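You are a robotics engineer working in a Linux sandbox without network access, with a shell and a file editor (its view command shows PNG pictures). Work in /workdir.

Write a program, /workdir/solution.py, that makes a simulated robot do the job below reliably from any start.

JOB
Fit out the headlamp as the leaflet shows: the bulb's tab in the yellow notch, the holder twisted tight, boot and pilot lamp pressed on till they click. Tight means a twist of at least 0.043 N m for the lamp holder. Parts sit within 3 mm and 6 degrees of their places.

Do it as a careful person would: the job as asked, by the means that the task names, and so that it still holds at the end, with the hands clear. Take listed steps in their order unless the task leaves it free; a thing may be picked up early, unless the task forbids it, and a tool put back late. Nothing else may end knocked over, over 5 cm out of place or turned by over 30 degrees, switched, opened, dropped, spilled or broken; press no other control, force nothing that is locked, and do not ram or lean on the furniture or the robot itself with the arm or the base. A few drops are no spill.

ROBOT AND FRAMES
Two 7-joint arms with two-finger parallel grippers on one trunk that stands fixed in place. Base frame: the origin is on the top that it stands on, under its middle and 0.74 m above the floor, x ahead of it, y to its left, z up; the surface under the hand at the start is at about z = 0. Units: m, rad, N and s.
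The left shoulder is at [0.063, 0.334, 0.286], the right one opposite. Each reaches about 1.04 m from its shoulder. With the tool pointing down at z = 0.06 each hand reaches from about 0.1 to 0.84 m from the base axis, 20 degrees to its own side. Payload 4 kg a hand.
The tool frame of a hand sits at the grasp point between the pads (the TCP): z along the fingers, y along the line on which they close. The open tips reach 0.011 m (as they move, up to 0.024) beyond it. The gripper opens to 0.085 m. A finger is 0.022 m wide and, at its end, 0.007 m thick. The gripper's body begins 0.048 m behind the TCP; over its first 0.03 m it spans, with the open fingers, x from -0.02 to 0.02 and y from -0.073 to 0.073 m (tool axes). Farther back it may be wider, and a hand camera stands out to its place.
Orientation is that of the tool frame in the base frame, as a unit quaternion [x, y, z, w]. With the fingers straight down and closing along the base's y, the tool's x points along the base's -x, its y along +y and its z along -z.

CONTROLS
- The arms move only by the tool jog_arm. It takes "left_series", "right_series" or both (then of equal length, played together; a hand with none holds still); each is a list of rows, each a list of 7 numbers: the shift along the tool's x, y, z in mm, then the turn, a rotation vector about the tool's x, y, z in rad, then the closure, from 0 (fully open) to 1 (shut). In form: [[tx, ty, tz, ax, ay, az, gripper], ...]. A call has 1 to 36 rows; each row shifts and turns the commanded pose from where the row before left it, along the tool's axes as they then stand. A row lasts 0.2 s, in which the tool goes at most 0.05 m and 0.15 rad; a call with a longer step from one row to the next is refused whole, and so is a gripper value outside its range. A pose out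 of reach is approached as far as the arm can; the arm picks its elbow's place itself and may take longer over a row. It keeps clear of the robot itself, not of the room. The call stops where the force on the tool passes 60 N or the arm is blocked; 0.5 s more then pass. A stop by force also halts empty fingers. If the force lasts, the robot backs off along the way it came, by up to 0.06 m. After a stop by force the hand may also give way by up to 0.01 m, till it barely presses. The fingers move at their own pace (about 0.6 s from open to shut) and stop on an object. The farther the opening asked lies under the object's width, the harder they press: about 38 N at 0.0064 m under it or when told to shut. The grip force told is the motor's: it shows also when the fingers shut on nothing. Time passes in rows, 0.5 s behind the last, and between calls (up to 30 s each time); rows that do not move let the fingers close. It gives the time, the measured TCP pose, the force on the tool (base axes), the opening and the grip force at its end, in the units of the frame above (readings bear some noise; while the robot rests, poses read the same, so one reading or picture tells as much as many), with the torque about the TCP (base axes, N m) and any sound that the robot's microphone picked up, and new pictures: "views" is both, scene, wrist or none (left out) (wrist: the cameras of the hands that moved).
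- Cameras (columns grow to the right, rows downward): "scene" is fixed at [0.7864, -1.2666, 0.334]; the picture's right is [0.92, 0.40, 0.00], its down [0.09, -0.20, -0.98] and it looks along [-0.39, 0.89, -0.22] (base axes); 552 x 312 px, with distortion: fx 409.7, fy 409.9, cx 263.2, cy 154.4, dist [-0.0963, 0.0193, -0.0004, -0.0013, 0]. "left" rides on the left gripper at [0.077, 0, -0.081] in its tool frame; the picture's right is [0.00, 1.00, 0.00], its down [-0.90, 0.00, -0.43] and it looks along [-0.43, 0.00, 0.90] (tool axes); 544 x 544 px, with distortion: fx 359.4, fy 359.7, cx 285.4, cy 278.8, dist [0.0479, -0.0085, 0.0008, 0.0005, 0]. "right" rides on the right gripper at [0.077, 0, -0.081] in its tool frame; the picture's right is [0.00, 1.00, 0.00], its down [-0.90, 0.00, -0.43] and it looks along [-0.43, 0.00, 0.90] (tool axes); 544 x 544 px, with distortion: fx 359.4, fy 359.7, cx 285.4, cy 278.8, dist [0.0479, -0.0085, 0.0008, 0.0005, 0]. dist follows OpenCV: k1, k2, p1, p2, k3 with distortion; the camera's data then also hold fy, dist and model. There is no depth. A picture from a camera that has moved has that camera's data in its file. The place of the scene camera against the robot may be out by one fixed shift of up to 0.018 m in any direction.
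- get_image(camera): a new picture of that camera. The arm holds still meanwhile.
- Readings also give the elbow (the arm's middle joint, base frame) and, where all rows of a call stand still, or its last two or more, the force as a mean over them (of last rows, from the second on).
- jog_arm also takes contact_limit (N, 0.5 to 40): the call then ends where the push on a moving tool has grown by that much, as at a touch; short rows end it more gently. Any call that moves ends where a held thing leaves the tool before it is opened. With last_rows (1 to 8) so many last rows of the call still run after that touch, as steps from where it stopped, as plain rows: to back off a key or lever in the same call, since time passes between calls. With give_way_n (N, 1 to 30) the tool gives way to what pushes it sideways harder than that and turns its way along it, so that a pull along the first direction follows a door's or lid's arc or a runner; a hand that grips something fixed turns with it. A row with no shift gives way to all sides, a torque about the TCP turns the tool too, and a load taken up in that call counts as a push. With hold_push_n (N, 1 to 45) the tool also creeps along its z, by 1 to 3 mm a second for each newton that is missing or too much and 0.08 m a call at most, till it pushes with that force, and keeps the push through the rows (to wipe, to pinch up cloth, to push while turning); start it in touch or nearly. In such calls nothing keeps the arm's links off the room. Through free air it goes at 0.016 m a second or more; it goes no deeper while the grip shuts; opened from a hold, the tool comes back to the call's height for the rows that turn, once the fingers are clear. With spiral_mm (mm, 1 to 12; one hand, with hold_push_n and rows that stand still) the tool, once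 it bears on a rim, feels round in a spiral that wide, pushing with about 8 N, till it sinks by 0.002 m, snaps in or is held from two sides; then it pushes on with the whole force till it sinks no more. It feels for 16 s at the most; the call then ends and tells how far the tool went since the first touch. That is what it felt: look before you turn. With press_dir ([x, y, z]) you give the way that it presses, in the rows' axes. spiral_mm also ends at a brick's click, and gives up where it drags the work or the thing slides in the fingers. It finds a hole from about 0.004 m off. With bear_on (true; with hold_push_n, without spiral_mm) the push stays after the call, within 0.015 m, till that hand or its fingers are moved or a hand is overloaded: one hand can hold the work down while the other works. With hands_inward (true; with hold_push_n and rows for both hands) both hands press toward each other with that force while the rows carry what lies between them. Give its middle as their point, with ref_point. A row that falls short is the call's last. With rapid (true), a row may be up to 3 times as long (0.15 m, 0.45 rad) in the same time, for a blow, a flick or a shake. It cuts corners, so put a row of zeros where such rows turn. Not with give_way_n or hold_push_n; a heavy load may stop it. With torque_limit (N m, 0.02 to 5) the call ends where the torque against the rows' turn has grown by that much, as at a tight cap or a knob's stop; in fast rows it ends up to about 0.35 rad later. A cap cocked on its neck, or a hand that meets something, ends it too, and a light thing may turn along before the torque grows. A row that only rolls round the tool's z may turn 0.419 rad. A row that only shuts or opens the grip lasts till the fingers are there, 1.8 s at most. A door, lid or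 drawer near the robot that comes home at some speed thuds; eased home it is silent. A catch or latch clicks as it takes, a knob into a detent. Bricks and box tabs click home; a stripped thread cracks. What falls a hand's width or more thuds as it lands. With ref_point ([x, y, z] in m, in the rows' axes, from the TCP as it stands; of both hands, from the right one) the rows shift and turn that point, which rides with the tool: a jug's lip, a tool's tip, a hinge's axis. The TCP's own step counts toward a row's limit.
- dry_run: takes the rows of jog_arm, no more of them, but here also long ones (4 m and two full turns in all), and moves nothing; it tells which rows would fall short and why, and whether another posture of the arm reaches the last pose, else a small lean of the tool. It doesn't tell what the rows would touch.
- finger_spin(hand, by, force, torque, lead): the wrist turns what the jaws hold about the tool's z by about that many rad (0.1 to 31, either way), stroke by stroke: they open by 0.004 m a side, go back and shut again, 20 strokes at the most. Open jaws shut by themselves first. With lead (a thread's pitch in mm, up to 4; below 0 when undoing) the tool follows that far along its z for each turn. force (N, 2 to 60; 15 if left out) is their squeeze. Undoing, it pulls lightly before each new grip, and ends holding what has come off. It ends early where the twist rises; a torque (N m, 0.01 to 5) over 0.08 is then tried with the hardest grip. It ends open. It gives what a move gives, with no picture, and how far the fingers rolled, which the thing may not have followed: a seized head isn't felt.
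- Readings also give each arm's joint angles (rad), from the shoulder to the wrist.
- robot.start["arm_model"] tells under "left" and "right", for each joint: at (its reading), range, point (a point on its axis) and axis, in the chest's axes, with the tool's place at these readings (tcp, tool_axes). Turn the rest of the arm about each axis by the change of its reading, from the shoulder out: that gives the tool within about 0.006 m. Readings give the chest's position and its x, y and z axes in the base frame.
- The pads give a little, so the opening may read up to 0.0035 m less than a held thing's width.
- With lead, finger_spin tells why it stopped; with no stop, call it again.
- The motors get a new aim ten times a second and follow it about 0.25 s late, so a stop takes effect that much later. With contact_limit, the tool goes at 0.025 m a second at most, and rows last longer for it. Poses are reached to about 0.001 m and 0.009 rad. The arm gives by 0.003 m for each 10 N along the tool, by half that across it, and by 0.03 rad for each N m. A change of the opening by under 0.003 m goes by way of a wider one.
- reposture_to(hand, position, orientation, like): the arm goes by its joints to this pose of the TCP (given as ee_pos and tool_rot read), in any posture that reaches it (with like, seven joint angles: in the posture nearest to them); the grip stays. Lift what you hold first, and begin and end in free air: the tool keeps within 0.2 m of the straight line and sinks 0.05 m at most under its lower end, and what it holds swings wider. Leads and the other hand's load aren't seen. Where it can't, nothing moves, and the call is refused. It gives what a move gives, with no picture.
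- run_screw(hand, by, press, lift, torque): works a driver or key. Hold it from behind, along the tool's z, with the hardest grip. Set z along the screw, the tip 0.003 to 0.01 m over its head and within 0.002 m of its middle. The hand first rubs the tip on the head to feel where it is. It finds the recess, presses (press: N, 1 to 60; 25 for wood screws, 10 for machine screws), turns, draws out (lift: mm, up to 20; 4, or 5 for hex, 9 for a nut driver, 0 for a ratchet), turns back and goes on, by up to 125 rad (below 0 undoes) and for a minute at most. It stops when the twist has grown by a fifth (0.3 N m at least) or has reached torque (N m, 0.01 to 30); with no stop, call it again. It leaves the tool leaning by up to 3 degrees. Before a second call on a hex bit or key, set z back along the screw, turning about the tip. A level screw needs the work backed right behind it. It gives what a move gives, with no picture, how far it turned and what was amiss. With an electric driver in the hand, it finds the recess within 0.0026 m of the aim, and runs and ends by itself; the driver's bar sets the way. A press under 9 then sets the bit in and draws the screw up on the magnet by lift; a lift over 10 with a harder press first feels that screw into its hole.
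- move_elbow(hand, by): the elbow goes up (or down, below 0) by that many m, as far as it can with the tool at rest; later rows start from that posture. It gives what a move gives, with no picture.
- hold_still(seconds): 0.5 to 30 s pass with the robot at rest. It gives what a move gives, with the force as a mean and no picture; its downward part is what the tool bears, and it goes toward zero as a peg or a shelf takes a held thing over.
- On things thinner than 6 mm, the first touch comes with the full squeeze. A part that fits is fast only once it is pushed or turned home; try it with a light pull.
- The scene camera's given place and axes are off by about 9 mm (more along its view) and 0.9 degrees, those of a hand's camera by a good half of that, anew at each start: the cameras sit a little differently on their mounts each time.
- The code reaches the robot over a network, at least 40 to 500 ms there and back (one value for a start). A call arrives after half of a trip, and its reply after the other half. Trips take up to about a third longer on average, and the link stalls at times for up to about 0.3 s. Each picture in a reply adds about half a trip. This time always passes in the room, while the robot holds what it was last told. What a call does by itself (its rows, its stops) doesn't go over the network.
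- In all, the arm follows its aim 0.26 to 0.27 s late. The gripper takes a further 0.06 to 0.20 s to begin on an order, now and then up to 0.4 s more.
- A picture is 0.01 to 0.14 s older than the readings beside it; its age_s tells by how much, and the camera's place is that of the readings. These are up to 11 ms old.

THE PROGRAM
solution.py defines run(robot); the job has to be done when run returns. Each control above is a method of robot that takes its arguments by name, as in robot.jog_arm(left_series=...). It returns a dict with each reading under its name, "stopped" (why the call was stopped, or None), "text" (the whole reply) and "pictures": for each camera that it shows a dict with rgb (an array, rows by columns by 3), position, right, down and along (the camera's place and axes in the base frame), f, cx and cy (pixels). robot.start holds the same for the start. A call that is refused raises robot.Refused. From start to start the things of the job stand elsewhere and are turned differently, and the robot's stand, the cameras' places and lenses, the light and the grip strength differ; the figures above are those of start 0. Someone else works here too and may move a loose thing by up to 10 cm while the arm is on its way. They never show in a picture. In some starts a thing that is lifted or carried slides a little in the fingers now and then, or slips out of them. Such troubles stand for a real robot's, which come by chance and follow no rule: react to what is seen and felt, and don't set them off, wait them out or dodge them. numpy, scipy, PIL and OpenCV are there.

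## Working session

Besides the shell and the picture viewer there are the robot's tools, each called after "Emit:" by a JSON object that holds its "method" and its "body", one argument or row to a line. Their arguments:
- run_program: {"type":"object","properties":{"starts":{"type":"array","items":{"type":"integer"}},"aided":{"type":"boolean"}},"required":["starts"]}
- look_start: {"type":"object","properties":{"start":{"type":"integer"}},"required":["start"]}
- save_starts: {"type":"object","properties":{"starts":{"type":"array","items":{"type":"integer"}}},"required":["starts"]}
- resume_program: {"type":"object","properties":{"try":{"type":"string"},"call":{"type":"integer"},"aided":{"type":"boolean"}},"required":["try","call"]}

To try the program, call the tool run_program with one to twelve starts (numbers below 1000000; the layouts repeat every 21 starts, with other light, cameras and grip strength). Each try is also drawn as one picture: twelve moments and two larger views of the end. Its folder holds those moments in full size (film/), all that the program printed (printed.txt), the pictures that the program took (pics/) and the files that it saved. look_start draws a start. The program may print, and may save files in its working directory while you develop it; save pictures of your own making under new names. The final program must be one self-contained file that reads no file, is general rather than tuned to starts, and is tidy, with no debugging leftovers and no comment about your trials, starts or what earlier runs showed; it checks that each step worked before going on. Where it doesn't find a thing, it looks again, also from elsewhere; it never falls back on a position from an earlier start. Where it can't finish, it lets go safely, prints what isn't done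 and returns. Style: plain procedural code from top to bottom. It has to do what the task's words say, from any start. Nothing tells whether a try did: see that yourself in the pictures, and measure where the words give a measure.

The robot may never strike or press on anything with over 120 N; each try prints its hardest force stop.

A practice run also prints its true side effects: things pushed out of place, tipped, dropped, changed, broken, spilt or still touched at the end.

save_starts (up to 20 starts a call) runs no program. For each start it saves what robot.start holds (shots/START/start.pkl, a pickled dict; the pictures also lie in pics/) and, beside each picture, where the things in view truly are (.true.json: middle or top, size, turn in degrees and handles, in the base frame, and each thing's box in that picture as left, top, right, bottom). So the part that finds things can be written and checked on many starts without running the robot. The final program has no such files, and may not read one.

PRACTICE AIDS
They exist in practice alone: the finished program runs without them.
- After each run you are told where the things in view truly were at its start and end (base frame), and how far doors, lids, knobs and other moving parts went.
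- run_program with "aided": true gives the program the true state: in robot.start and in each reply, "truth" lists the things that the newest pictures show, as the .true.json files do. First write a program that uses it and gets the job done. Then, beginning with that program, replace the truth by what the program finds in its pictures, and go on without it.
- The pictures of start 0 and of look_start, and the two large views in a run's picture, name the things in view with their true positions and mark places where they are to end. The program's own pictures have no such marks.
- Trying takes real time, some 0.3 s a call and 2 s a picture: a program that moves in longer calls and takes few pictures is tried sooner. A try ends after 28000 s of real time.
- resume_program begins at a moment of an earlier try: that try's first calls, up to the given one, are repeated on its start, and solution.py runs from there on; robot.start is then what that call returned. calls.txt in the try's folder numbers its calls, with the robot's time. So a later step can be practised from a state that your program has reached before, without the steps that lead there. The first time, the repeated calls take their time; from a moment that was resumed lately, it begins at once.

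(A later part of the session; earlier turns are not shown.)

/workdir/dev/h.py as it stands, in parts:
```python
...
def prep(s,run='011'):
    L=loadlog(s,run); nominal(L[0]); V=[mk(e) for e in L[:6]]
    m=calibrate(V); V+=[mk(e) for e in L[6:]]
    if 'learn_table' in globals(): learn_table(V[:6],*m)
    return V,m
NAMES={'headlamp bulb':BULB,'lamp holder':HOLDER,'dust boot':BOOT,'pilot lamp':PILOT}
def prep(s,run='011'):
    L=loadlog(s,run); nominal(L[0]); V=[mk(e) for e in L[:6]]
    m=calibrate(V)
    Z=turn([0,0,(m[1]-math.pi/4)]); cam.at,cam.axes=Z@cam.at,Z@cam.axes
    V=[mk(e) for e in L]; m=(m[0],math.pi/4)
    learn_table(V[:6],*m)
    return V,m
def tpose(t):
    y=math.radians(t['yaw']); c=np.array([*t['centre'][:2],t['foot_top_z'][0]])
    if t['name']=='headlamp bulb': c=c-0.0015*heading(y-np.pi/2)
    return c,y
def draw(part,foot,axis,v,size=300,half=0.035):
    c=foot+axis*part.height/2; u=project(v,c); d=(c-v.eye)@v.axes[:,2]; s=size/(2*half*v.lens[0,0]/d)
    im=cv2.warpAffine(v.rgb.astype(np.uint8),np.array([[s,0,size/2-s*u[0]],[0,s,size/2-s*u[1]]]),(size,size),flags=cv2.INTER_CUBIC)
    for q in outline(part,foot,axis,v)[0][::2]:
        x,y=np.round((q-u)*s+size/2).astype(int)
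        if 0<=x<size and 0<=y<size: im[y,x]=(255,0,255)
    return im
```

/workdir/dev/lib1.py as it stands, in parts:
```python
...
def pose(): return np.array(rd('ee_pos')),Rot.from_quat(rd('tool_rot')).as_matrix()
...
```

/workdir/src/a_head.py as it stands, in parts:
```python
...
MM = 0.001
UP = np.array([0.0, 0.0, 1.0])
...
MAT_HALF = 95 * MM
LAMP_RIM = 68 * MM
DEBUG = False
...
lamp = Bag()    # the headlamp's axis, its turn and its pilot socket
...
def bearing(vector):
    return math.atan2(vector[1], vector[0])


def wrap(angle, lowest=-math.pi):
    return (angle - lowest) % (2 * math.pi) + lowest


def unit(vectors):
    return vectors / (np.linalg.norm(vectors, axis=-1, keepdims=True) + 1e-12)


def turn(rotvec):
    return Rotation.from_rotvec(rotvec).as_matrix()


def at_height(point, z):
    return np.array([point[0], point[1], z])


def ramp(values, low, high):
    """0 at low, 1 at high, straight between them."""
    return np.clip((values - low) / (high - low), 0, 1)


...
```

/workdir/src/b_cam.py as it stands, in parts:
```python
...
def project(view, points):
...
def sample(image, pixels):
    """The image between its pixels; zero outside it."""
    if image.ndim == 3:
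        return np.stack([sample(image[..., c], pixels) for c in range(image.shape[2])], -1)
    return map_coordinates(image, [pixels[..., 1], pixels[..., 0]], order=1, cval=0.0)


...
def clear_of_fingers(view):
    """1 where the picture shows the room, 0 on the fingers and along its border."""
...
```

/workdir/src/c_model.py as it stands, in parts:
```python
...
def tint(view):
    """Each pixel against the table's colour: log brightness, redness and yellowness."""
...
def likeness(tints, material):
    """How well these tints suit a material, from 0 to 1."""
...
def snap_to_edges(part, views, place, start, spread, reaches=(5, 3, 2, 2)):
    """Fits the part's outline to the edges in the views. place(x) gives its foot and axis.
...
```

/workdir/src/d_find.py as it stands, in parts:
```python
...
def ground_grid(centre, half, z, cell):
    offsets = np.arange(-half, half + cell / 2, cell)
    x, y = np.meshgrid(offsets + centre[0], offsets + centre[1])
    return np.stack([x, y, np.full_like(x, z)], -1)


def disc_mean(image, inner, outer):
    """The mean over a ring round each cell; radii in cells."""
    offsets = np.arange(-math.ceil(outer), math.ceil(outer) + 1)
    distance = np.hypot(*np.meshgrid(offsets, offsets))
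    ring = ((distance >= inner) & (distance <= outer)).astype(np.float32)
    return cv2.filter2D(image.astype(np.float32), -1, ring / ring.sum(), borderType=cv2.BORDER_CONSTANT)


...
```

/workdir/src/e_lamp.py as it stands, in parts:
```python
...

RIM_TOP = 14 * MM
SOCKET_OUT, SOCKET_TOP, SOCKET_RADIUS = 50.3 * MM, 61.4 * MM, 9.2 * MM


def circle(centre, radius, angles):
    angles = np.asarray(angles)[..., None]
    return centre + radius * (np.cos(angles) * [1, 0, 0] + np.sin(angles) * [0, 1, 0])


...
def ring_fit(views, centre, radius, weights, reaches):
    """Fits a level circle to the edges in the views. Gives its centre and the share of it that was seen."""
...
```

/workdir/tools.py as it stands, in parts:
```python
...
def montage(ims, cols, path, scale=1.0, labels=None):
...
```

```bash
cd /workdir; python - <<'E'
s=open('src/e_lamp.py').read()
s=s.replace('''RIM_TOP = 14 * MM
SOCKET_OUT, SOCKET_TOP, SOCKET_RADIUS = 50.3 * MM, 61.4 * MM, 9.2 * MM
''','''RIM_TOP = 16.7 * MM
SOCKET_OUT, SOCKET_TOP, SOCKET_RADIUS = 50.1 * MM, 61.6 * MM, 9.3 * MM
DEGREES = np.radians(np.arange(360))
''')
s+='''
def seen_mean(views, points, measure):
    """The mean of a measure of the tints at these points, over the views that show them."""
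    total, count = 0.0, 1e-3
    for view in views:
        pixels = project(view, points)
        clear = sample(clear_of_fingers(view), pixels)
        total, count = total + measure(sample(tint(view), pixels)) * clear, count + clear
    return total / count


def find_lamp(views, near, half):
    """Looks for the headlamp's rim and its pilot socket, and notes them. Tells whether it saw the rim."""
    cell = 2 * MM
    grid = ground_grid(near, half + 0.09, RIM_TOP, cell)
    steel = seen_mean(views, grid, lambda tints: 2 * likeness(tints, SLATE) - 1)
    score = disc_mean(steel, 0.75 * LAMP_RIM / cell, LAMP_RIM / cell) - disc_mean(steel, LAMP_RIM / cell, 1.2 * LAMP_RIM / cell)
    score[np.abs(grid - near)[..., :2].max(2) > half] = -9
    best = grid[np.unravel_index(score.argmax(), score.shape)]
    rim, share = ring_fit(views, best, LAMP_RIM, (1, 2.5, 2.5), (8, 4, 2))
    if DEBUG: print('   rim',best*1000,rim*1000,share,score.max())
    if share < 0.35:
        return False
    lamp.at = at_height(rim, 0)
    middles = circle(lamp.at + UP * SOCKET_TOP, SOCKET_OUT, DEGREES)[:, None]
    hole, ring = (seen_mean(views, circle(middles, radius, DEGREES[::30]), lambda tints: tints[..., 0])
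                  for radius in (3 * MM, 7.5 * MM))
    contrast = np.percentile(ring, 25, axis=1) - np.percentile(hole, 60, axis=1)
    if hasattr(lamp, "yaw"):
        contrast[np.abs(wrap(DEGREES - lamp.yaw)) > 0.7] = 0
    socket, share = ring_fit(views, middles[contrast.argmax(), 0], SOCKET_RADIUS, (1, 1, 1), (4, 2))
    if DEBUG: print('   socket',contrast.max(),share,np.linalg.norm((socket - lamp.at)[:2])*1000)
    if contrast.max() > 0.3 and share > 0.5 and abs(np.linalg.norm((socket - lamp.at)[:2]) - SOCKET_OUT) < 2 * MM:
        lamp.yaw = bearing(socket - lamp.at)
    return hasattr(lamp, "yaw")


def peak(values, width):
    """The direction in which values, one for each degree, are highest over about that many degrees; and how high."""
    smooth = gaussian_filter1d(values, width / 2.5, mode="wrap")
    return DEGREES[smooth.argmax()], smooth.max()


def yellow_notch(views):
    """The direction of the yellow mark on the headlamp's collar, or None."""
    points = circle(lamp.at + UP * 55 * MM, np.array([20, 22, 24])[:, None, None] * MM, DEGREES)
    direction, height = peak(seen_mean(views, points, lambda tints: ramp(tints[..., 2], 0.0, 0.5)).mean(0), 14)
    if DEBUG: print('   notch',height)
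    return direction if height > 0.12 else None


def round_part(pose, radii, z):
    """Rings of points on a nearly upright part, one point for each degree."""
    swing = turn(np.cross(UP, pose.axis))
    return pose.foot + circle(UP * z * MM, np.array(radii)[:, None, None] * MM, DEGREES) @ swing.T


def bulb_turn(views, pose):
    """The direction of the bulb's tab. The two contacts on its cap lie across it. None where it is hidden."""
    light = seen_mean(views, round_part(pose, (2.4, 3, 3.6), 52), lambda tints: np.exp(tints[..., 0])).mean(0)
    across = np.angle((light * np.exp(2j * DEGREES)).sum()) / 2
    tab = seen_mean(views, round_part(pose, (14.6, 15.2, 15.8), 35.5), lambda tints: ramp(tints[..., 2] - tints[..., 1], 0.03, 0.25)
                    * ramp(tints[..., 1], -0.05, 0.03))
    return across, tab


def holder_turn(views, pose):
    """The direction of the holder's red terminal; the green one follows a third of a turn later."""
    hue = seen_mean(views, round_part(pose, (4.5, 5.5, 6.5, 7.5), 32), lambda tints: tints[..., 1]).mean(0)
    studs = seen_mean(views, round_part(pose, (8.5, 9.5, 10.5), 31), lambda tints: np.maximum(tints[..., 2], 0) * np.exp(tints[..., 0])).mean(0)
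    return hue, studs


def find_in_hand(part, view, expected):
    """Where the held part is, given where it was when gripped; it may have slid down or out of the fingers."""
    across = np.cross(view.tool[:, 1], expected.axis)
    frame, spread = np.array([expected.axis, across, view.tool[:, 1]]), np.array([4 * MM, 0.8 * MM, 0.8 * MM, 0.03, 0.02])
    middle, best = expected.foot + expected.axis * part.middle, None

    def place(x):
        axis = unit(expected.axis + x[3:] @ frame[1:])
        return middle + x[:3] @ frame - axis * part.middle, axis

    slides = [-UP * depth * MM for depth in (0, 3, 6, 9, 12, -3)]
    if view.tool[2, 2] > -0.98:
        slides += [view.tool[:, 2] * depth * MM for depth in (5, 10)]
    for slide in slides:
        x, share = snap_to_edges(part, [view], place, [*(frame @ slide), 0, 0], spread, (4, 3, 2))
        share -= 5 * np.linalg.norm(slide)
        if DEBUG: print('      ',slide*1000,x[:3]*1000,np.degrees(x[3:]),round(share,2))
        if best is None or share > best.quality:
            foot, axis = place(x)
            best = Bag(foot=foot, axis=axis, quality=share)
    return best

'''
open('src/e_lamp.py','w').write(s)
s=open('src/a_head.py').read(); s=s.replace("LAMP_RIM = 68 * MM","LAMP_RIM = 68.4 * MM"); open('src/a_head.py','w').write(s)
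E
cat > dev/t_hand.py <<'E'
exec(open('/workdir/dev/h.py').read())
ims=[];lab=[]
for s in map(int,sys.argv[1].split(',')):
    V,m=prep(s); lamp.__dict__.clear(); ok=find_lamp(V[:6],m[0],0.12); c,y=tpose(V[2].T['headlamp']); nt=yellow_notch(V[:6])
    print(s,'lamp',ok,(lamp.at-c)[:2]*1000,'yaw %.1f'%np.degrees(lamp.yaw-y),'notch %.1f'%np.degrees(wrap(nt-lamp.yaw)))
    for n,part in NAMES.items():
        at=[v for v in V if v.name==n+'/at']
        if not at or at[0].T[n]['tilt']>10: continue
        v=at[0]; c,y=tpose(v.T[n])
        x,sh=snap_to_edges(part,[v],lambda x:(c+[*x,0],UP),[0,0],np.array([.01,.01])); foot=c+[*x,0]
        h=[v for v in V if v.name==n+'/held'][0]; f=h.tool.T@(foot-h.tcp); a=h.tool.T@UP; f[1]=0; a[1]=0
        for v in V:
            if v.name in (n+'/over',n+'/near') and v.T[n]['tilt']<20:
                t0=time.time(); p=find_in_hand(part,v,Bag(foot=v.tcp+v.tool@f,axis=v.tool@a)); c,y=tpose(v.T[n])
                ok=find_lamp([v],lamp.at,0.12); cl,yl=tpose(v.T['headlamp'])
                print('  ',v.name[-12:],'err',v.tool.T@(p.foot+p.axis*part.height/2-at_height(c,v.T[n]['centre'][2]))*1000,'moved',(v.tool.T@(p.foot-v.tcp)-f)*1000,'tilt %.1f'%np.degrees(np.arccos(p.axis[2])),v.T[n]['tilt'],'q %.2f'%p.quality,'| lamp',ok,(lamp.at-cl)[:2]*1000,'%.1f'%np.degrees(lamp.yaw-yl),'t %.1f'%(time.time()-t0))
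                if v.name.endswith('over'): ims.append(draw(part,p.foot,p.axis,v)); lab.append(s)
montage(ims,4,'tmp/a.png',1,lab)
E
python dev/t_hand.py 4,10,7,2
```

```text
4 lamp True [-0.1   0.14] yaw -0.1 notch -89.9
   mp bulb/over err [ 0.48  0.33 -0.46] moved [ 0.34 -0.03  7.33] tilt 0.7 0 q 0.88 | lamp True [-0.63  0.17] -0.1 t 0.5
   mp bulb/near err [-1.    0.52 -0.29] moved [ 0.11 -0.04  7.41] tilt 0.4 0 q 0.84 | lamp True [0.63 0.54] -0.1 t 0.5
   mp bulb/near err [-0.31  0.71 -0.83] moved [0.84 0.17 7.17] tilt 0.9 0 q 0.80 | lamp True [0.77 0.46] -0.1 t 0.5
    holder/over err [-0.2  -0.31 -0.94] moved [ 0.14 -0.77 11.06] tilt 0.8 3 q 0.76 | lamp True [-0.    0.98] -0.1 t 0.5
    holder/near err [ 0.03  0.81 -0.57] moved [ 0.15 -0.28 11.33] tilt 0.5 3 q 0.73 | lamp True [0.2  0.92] -0.4 t 0.5
    holder/near err [-0.37 -1.81 -2.72] moved [ 0.09 -0.03 10.59] tilt 0.3 0 q 0.80 | lamp True [ 1.87 -0.32] 1.1 t 0.5
   st boot/over err [-0.14 -0.36 -0.47] moved [ 0.32  0.01 -0.43] tilt 0.8 0 q 0.81 | lamp True [ 0.71 -0.63] -0.7 t 0.8
   st boot/near err [-0.33 -0.32 -0.15] moved [ 0.25  0.02 -0.31] tilt 0.7 0 q 0.86 | lamp True [-0.08  0.35] -0.8 t 1.0
   st boot/near err [-0.64 -0.63  0.3 ] moved [ 0.24  0.02 -0.29] tilt 0.6 0 q 0.91 | lamp True [-0.03  0.34] -0.6 t 0.8
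   ot lamp/over err [-0.39  0.31  0.83] moved [ 0.25 -0.04  0.14] tilt 0.2 0 q 0.97 | lamp True [-0.66  0.49] -0.6 t 0.5
   ot lamp/near err [-0.59  0.01 -0.  ] moved [ 0.25 -0.11 -0.2 ] tilt 0.5 0 q 1.00 | lamp True [0.45 0.04] -0.7 t 0.5
10 lamp True [-0.13 -0.17] yaw -0.0 notch -90.0
   mp bulb/over err [-0.52 -0.27 -0.  ] moved [-0.38 -0.28  0.5 ] tilt 0.2 0 q 0.82 | lamp True [ 0.22 -0.08] -0.2 t 0.6
   mp bulb/near err [ 0.26 -0.54 -0.11] moved [-0.19 -0.26  0.49] tilt 0.2 0 q 0.91 | lamp True [ 0.82 -0.5 ] -0.0 t 0.6
   mp bulb/near err [ 0.31 -0.93 -0.71] moved [ 1.06 -0.34 -0.21] tilt 0.9 0 q 0.79 | lamp True [ 0.57 -0.58] -0.1 t 0.5
    holder/over err [-0.31 -0.36 -0.15] moved [ 0.28 -0.41  0.13] tilt 1.3 1 q 0.80 | lamp True [ 0.12 -0.49] -0.1 t 0.5
    holder/near err [ 0.62 -0.64 -0.66] moved [ 0.17 -0.31  0.23] tilt 1.2 1 q 0.80 | lamp True [-0.27 -0.91] 0.3 t 0.5
    holder/near err [0.18 0.32 0.38] moved [ 0.39 -0.27  0.16] tilt 1.5 1 q 0.71 | lamp True [-0.25 -0.8 ] -0.1 t 0.6
   st boot/over err [ 1.13 -0.8  -0.21] moved [ 0.2  -0.49 -0.61] tilt 0.2 0 q 0.86 | lamp True [0.03 0.81] -0.3 t 0.7
   st boot/near err [ 0.21 -0.31  1.61] moved [-0.18 -0.29 -2.7 ] tilt 1.8 0 q 0.57 | lamp True [0.81 0.6 ] -0.3 t 0.6
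   st boot/near err [ 0.66 -0.09  7.92] moved [-0.22 -0.17  3.22] tilt 0.6 0 q 0.55 | lamp True [0.59 0.6 ] -0.3 t 0.6
   ot lamp/over err [ 1.06 -0.18  1.15] moved [-0.05 -0.42  0.23] tilt 0.2 1 q 0.94 | lamp True [1.07 0.23] -0.7 t 0.6
   ot lamp/near err [ 0.88 -0.74 -1.18] moved [-0.06 -0.69 -1.29] tilt 0.2 0 q 0.90 | lamp True [0.88 0.69] -0.5 t 0.5
7 lamp True [0.09 0.24] yaw -0.2 notch -89.8
   mp bulb/over err [ 0.35 -0.54  0.33] moved [ 0.49 -0.07 -0.36] tilt 0.9 1 q 0.78 | lamp True [-0.17  0.81] 0.1 t 0.7
   mp bulb/near err [ 0.99  0.11 -0.7 ] moved [ 0.45 -0.08 -0.22] tilt 1.0 1 q 0.78 | lamp True [0.34 0.97] 0.1 t 0.7
   mp bulb/near err [ 0.7  -0.37 -0.64] moved [ 0.88  0.05 -0.39] tilt 1.3 1 q 0.79 | lamp True [0.14 0.58] -0.1 t 0.6
    holder/over err [ 1.14  0.18 -0.49] moved [-0.07 -0.01 -0.79] tilt 0.6 0 q 0.91 | lamp True [0.37 0.23] 0.0 t 0.5
    holder/near err [ 0.89 -0.18 -0.8 ] moved [-0.06  0.06 -0.69] tilt 0.4 0 q 0.89 | lamp True [0.5  0.39] -0.2 t 0.5
    holder/near err [ 0.66 -0.43 -0.33] moved [ 0.06 -0.   -0.73] tilt 0.3 0 q 0.94 | lamp True [0.21 0.35] -0.0 t 0.5
   st boot/over err [ 1.35 -0.01 -0.67] moved [ 0.45  0.02 -0.78] tilt 0.2 0 q 0.79 | lamp True [ 0.55 -0.7 ] -0.2 t 0.7
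   st boot/near err [-0.03  0.08 -0.05] moved [ 0.38  0.01 -0.69] tilt 0.1 0 q 0.87 | lamp True [-0.58 -0.19] -0.1 t 0.7
   st boot/near err [0.45 0.13 0.17] moved [ 0.43 -0.01 -0.76] tilt 0.4 0 q 0.86 | lamp True [-0.3  -0.36] 0.0 t 0.6
   ot lamp/over err [ 0.79 -0.33  0.16] moved [ 0.03  0.07 -0.03] tilt 0.4 2 q 0.97 | lamp True [ 0.55 -0.51] -0.3 t 0.4
   ot lamp/near err [ 0.35 -0.43 -0.87] moved [ 0.26  0.16 -0.46] tilt 0.5 1 q 0.99 | lamp True [-0.18 -0.59] -0.2 t 0.4
2 lamp True [0.32 0.26] yaw -0.4 notch -89.6
   mp bulb/over err [ 0.54 -0.48  0.13] moved [-0.02  0.11 -0.16] tilt 0.4 1 q 0.82 | lamp True [0.05 0.25] -0.4 t 0.4
   mp bulb/near err [-0.3  -0.38 -0.7 ] moved [-0.23  0.06 -0.3 ] tilt 0.3 1 q 0.83 | lamp True [-0.03 -0.34] -0.5 t 0.4
   mp bulb/near err [-0.1  -0.49 -0.08] moved [ 0.25  0.11 -0.48] tilt 0.2 1 q 0.78 | lamp True [-0.11 -0.01] -0.5 t 0.5
    holder/over err [ 0.16 -0.03 -0.41] moved [ 0.06  0.02 -0.32] tilt 0.4 1 q 0.95 | lamp True [0.29 0.49] -0.5 t 0.5
    holder/near err [ 0.11  0.07 -0.62] moved [ 0.01  0.02 -0.22] tilt 0.3 1 q 0.92 | lamp True [0.45 0.29] -0.5 t 0.5
    holder/near err [-0.06 -0.62 -0.56] moved [ 0.21  0.03 -0.47] tilt 0.2 1 q 0.94 | lamp True [0.44 0.05] -0.5 t 0.5
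   st boot/over err [ 0.35 -0.23  0.42] moved [ 0.69  0.13 -0.22] tilt 0.5 0 q 0.78 | lamp True [0.02 0.37] 0.1 t 0.5
   st boot/near err [ 0.58  0.37 -0.38] moved [ 0.66  0.12 -0.15] tilt 0.6 0 q 0.83 | lamp True [0.91 0.37] 0.2 t 0.5
   st boot/near err [ 0.   -0.03 -0.26] moved [ 0.7   0.13 -0.12] tilt 1.0 0 q 0.88 | lamp True [0.19 0.16] 0.1 t 0.5
   ot lamp/over err [ 0.35 -0.18 -0.46] moved [ 0.11  0.05 -0.43] tilt 0.5 1 q 0.88 | lamp True [0.35 0.54] 0.4 t 0.4
   ot lamp/near err [-0.13 -0.09 -1.1 ] moved [ 0.18 -0.06 -0.63] tilt 0.8 1 q 1.00 | lamp True [-0.14  0.39] 0.0 t 0.4
```

View /workdir/tmp/a.png

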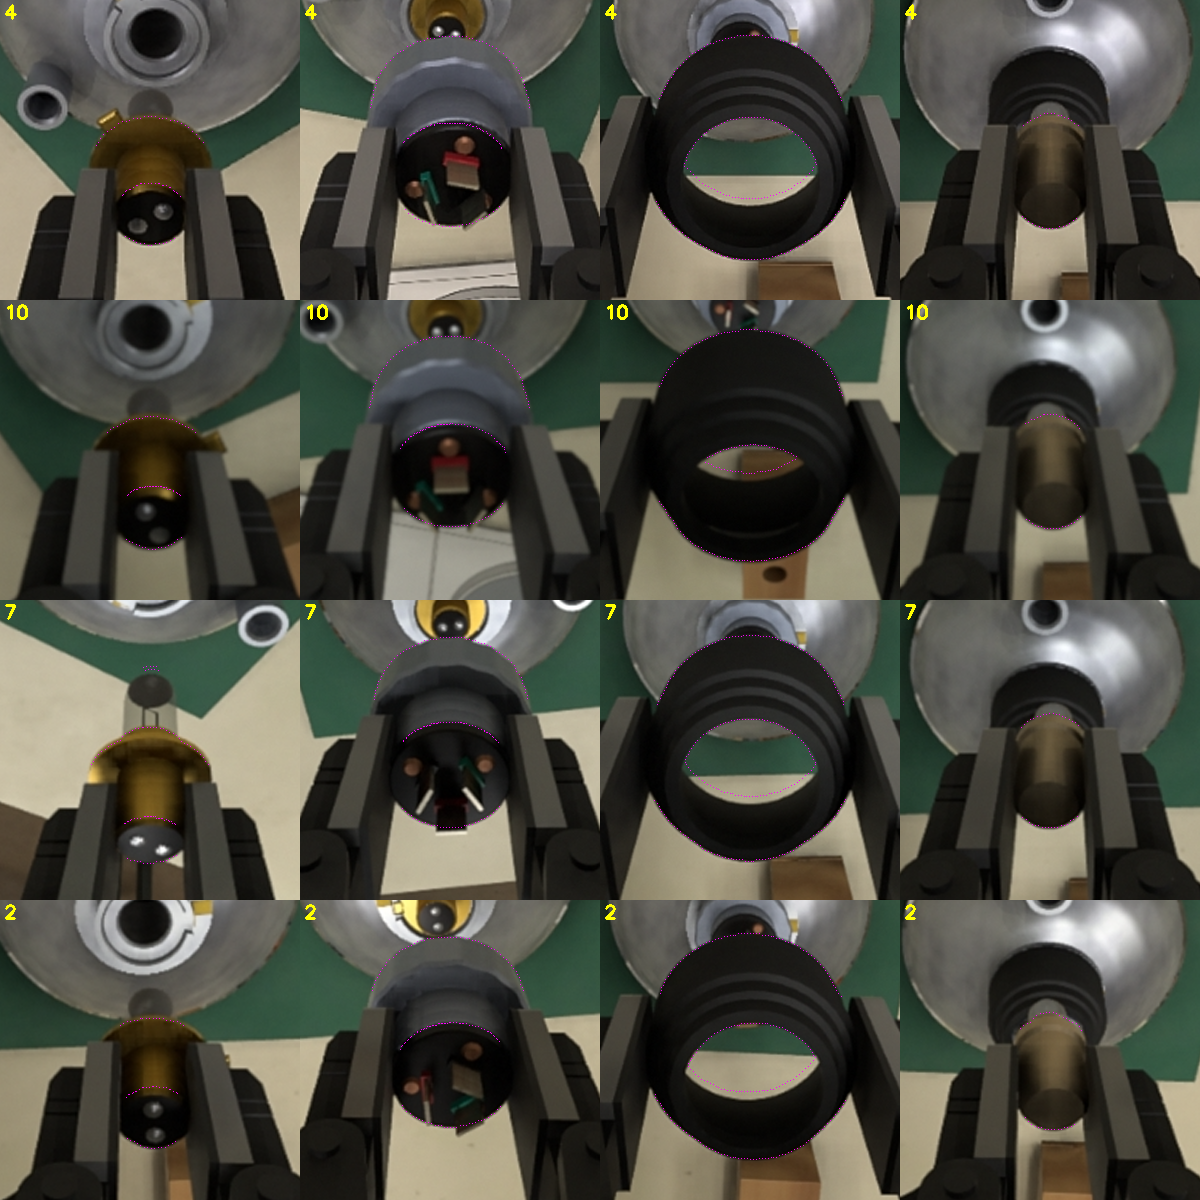

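```bash
cd /workdir; ls; ls src dev; wc -l src/*; cat src/a_head.py src/b_cam.py
```

```text
dev
pics
runs
shots
show.py
solution.py
src
start0
tmp
tools.py
dev:
cal_study.py
colours.py
crops.py
e1.py
h.py
lib0.py
lib1.py
prof.py
prof2.py
runs
shape.py
t_fit.py
t_hand.py
t_ring.py
t_sight.py
tmp

src:
a_head.py
b_cam.py
c_model.py
d_find.py
e_lamp.py
   65 src/a_head.py
  144 src/b_cam.py
  134 src/c_model.py
   99 src/d_find.py
  135 src/e_lamp.py
  577 total
"""Fit out a headlamp with one arm: bulb, lamp holder, dust boot and pilot lamp, in that order."""
import math
from types import SimpleNamespace as Bag

import cv2
import numpy as np
from scipy.ndimage import gaussian_filter1d, map_coordinates
from scipy.spatial.transform import Rotation

MM = 0.001
UP = np.array([0.0, 0.0, 1.0])
MAT_TOP = 3 * MM
MAT_HALF = 95 * MM
LAMP_RIM = 68.4 * MM
DEBUG = False

arm = Bag()     # the robot, the working hand, its last reading and its commanded pose
cam = Bag()     # the hand camera's mount and the table's colour as that camera sees it
lamp = Bag()    # the headlamp's axis, its turn and its pilot socket


# ---------------------------------------------------------------- geometry

def heading(angle):
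    return np.array([math.cos(angle), math.sin(angle), 0.0])


def bearing(vector):
    return math.atan2(vector[1], vector[0])


def wrap(angle, lowest=-math.pi):
    return (angle - lowest) % (2 * math.pi) + lowest


def unit(vectors):
    return vectors / (np.linalg.norm(vectors, axis=-1, keepdims=True) + 1e-12)


def turn(rotvec):
    return Rotation.from_rotvec(rotvec).as_matrix()


def at_height(point, z):
    return np.array([point[0], point[1], z])


def ramp(values, low, high):
    """0 at low, 1 at high, straight between them."""
    return np.clip((values - low) / (high - low), 0, 1)


def solve(residuals, start, scales, spread=30.0, expected=None):
    """Robust Gauss-Newton, one round for each scale. spread keeps the result near what is expected."""
    x = np.array(start, float)
    expected = x.copy() if expected is None else np.array(expected, float)
    prior = np.ones(len(x)) / np.square(spread)
    for scale in scales:
        r = residuals(x)
        slopes = np.array([(residuals(x + 1e-6 * e) - r) / 1e-6 for e in np.eye(len(x))]).T
        slopes[np.abs(slopes) > 1e6] = 0
        weighted = slopes / (1 + (r / scale) ** 2)[:, None]
        x -= np.linalg.solve(slopes.T @ weighted + np.diag(prior), weighted.T @ r + prior * (x - expected))
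    return x


# ---------------------------------------------------------------- pictures

def make_view(picture, tcp=None, tool=None, opening=None):
    """A picture with its lens and place; with a tool pose, the place follows from the camera's mount."""
    view = Bag(rgb=picture["rgb"].astype(np.float32), tcp=tcp, tool=tool, opening=opening, tint=None, clear=None,
               lens=np.array([[picture["f"], 0, picture["cx"]], [0, picture["fy"], picture["cy"]], [0, 0, 1]]),
               dist=np.array(picture["dist"], float), eye=np.array(picture["position"], float),
               axes=np.column_stack([picture["right"], picture["down"], picture["along"]]))
    if tcp is not None:
        place_view(view, cam.at, cam.axes)
    return view


def place_view(view, at, axes):
    view.eye, view.axes = view.tcp + view.tool @ at, view.tool @ axes


def project(view, points):
    local = (np.asarray(points) - view.eye) @ view.axes
    depth = np.maximum(local[..., 2], 5 * MM)
    x, y = local[..., 0] / depth, local[..., 1] / depth
    k1, k2, p1, p2, k3 = view.dist
    r2 = np.minimum(x * x + y * y, 1.6)
    gain = 1 + r2 * (k1 + r2 * (k2 + r2 * k3))
    u = x * gain + 2 * p1 * x * y + p2 * (r2 + 2 * x * x)
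    v = y * gain + 2 * p2 * x * y + p1 * (r2 + 2 * y * y)
    return np.stack([u * view.lens[0, 0] + view.lens[0, 2], v * view.lens[1, 1] + view.lens[1, 2]], -1)


def sight_lines(view, pixels):
    """The rays through these pixels, in the camera's axes."""
    flat = cv2.undistortPoints(np.asarray(pixels, float).reshape(-1, 1, 2), view.lens, view.dist).reshape(-1, 2)
    return np.column_stack([flat, np.ones(len(flat))])


def on_plane(view, pixels, z):
    rays = sight_lines(view, pixels) @ view.axes.T
    return view.eye + rays * ((z - view.eye[2]) / np.minimum(rays[:, 2], -0.02))[:, None]


def sample(image, pixels):
    """The image between its pixels; zero outside it."""
    if image.ndim == 3:
        return np.stack([sample(image[..., c], pixels) for c in range(image.shape[2])], -1)
    return map_coordinates(image, [pixels[..., 1], pixels[..., 0]], order=1, cval=0.0)


def finger_tip(opening):
    """How far the fingertips reach beyond the TCP at this opening."""
    swing = min(0.8, max(0.0, opening / 2 - 5 * MM) / 0.057)
    return 24 * MM - 0.057 * (1 - math.sqrt(1 - swing ** 2))


def clear_of_fingers(view):
    """1 where the picture shows the room, 0 on the fingers and along its border."""
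    if view.clear is None:
        view.clear = np.zeros(view.rgb.shape[:2], np.float32)
        view.clear[3:-3, 3:-3] = 1
        gap, tip = view.opening / 2, finger_tip(view.opening)
        pad = [(x, y, z) for x in (-0.012, 0.012) for y in (gap - 0.0005, gap + 0.009) for z in (tip + 0.001, tip - 0.04)]
        link = [(x, y, z) for x in (-0.008, 0.008) for y, z in
                ((gap + 0.004, tip - 0.006), (gap + 0.014, tip - 0.012), (gap + 0.02, tip - 0.04), (gap + 0.004, tip - 0.04))]
        knuckle = [(x, y, z) for x in (-0.005, 0.02) for y, z in
                   ((gap, tip - 0.04), (gap + 0.025, tip - 0.036), (0.075, -0.045), (0.075, -0.065), (gap * 0.7, -0.065))]
        for side in (1, -1):
            for block in (pad, link, knuckle):
                corners = project(view, view.tcp + (np.array(block) * [1, side, 1]) @ view.tool.T)
                cv2.fillConvexPoly(view.clear, cv2.convexHull(np.round(corners).astype(np.int32)), 0)
    return view.clear


def greenness(rgb):
    return (rgb[..., 1] - np.maximum(rgb[..., 0], 0.9 * rgb[..., 2])) / (rgb.sum(-1) + 10)


def find_edges(image, pixels, normals, reach):
    """Along each normal, the offset and strength of the sharpest change, nearer ones preferred."""
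    steps = np.arange(-reach - 2, reach + 2.01, 0.5)
    profiles = sample(image, pixels[:, None] + normals[:, None] * steps[:, None])
    change = gaussian_filter1d(profiles, 1.4, axis=1, order=1, mode="nearest") * 2
    strength = np.linalg.norm(change, axis=-1) if image.ndim == 3 else np.maximum(change, 0)
    before, here, after = strength[:, 3:-5], strength[:, 4:-4], strength[:, 5:-3]
    peaks = here * (here >= before) * (here >= after)
    rows, best = np.arange(len(pixels)), np.argmax(np.sqrt(peaks) * np.exp(-(steps[4:-4] / reach) ** 2), 1)
    a, b, c = before[rows, best], here[rows, best], after[rows, best]
    return steps[4:-4][best] + 0.25 * np.clip((a - c) / (a - 2 * b + c - 1e-9), -1, 1), peaks[rows, best]


# ---------------------------------------------------------------- the mat, and the camera's mount

def mat_outline(view):
    """Pixels round the largest green patch, or None."""
    green = (cv2.GaussianBlur(greenness(view.rgb), (0, 0), 0.8) > 0.045).astype(np.uint8)
    outlines = cv2.findContours(green, cv2.RETR_EXTERNAL, cv2.CHAIN_APPROX_NONE)[0]
    outline = max(outlines, key=cv2.contourArea, default=None)
    return None if outline is None or len(outline) < 200 else outline[:, 0].astype(float)


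def mat_edge_rays(view, outline):
    along = unit(gaussian_filter1d(outline, 4, axis=0, order=1, mode="wrap"))[::4]
    pixels, outward = outline[::4], along[:, ::-1] * [-1, 1]
    red = view.rgb[..., 0]
    inside, outside = sample(red, pixels - 5 * outward), sample(red, pixels + 5 * outward)
    offsets, _ = find_edges(red, pixels, outward, 4)
    return sight_lines(view, (pixels + outward * offsets[:, None])[(outside > 2 * inside) & (inside > 0)])


def mat_misfit(view, rays, x, y, yaw):
    """Each ray's distance in pixels from the nearest side of the mat."""
    misfits = []
    for side in range(4):
        outward = heading(yaw + side * math.pi / 2)
        point = np.array([x, y, MAT_TOP]) + outward * MAT_HALF
        if (view.eye - point) @ outward > 0:
            point[2] = 0
        normal = np.cross(np.cross(UP, outward), point - view.eye) @ view.axes
        misfits.append(rays @ normal / math.hypot(normal[0], normal[1]) * view.lens[0, 0])
    return np.take_along_axis(np.array(misfits), np.abs(misfits).argmin(0)[None], 0)[0]


def calibrate(views):
    """Fits the camera's mount to the mat's edges. Gives the mat's middle and turn, or None."""
    seen = [(view, outline) for view in views for outline in [mat_outline(view)] if outline is not None]
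    boxes = [cv2.minAreaRect(on_plane(view, outline, MAT_TOP)[:, :2].astype(np.float32)) for view, outline in seen]
    whole = [k for k, box in enumerate(boxes) if np.abs(np.array(box[1]) - 2 * MAT_HALF).max() < 0.03]
    if len(whole) < 4:
        return None
    edges = [(seen[k][0], mat_edge_rays(*seen[k])) for k in whole]
    middle, _, degrees = boxes[whole[0]]

    def misfit(x):
        for view, _ in edges:
            place_view(view, cam.at + x[:3], cam.axes @ turn(x[3:6]))
        return np.concatenate([mat_misfit(view, rays, *x[6:]) for view, rays in edges])

    x = solve(misfit, [0, 0, 0, 0, 0, 0, *middle, math.radians(degrees)], [20, 10, 5, 3, 2, 1, 1, 0.7, 0.7])
    good = np.median(np.abs(misfit(x))) < 1.0
    if good:
        cam.at, cam.axes = cam.at + x[:3], cam.axes @ turn(x[3:6])
    for view in views:
        place_view(view, cam.at, cam.axes)
    return (np.array([x[6], x[7], 0]), x[8]) if good else None
```

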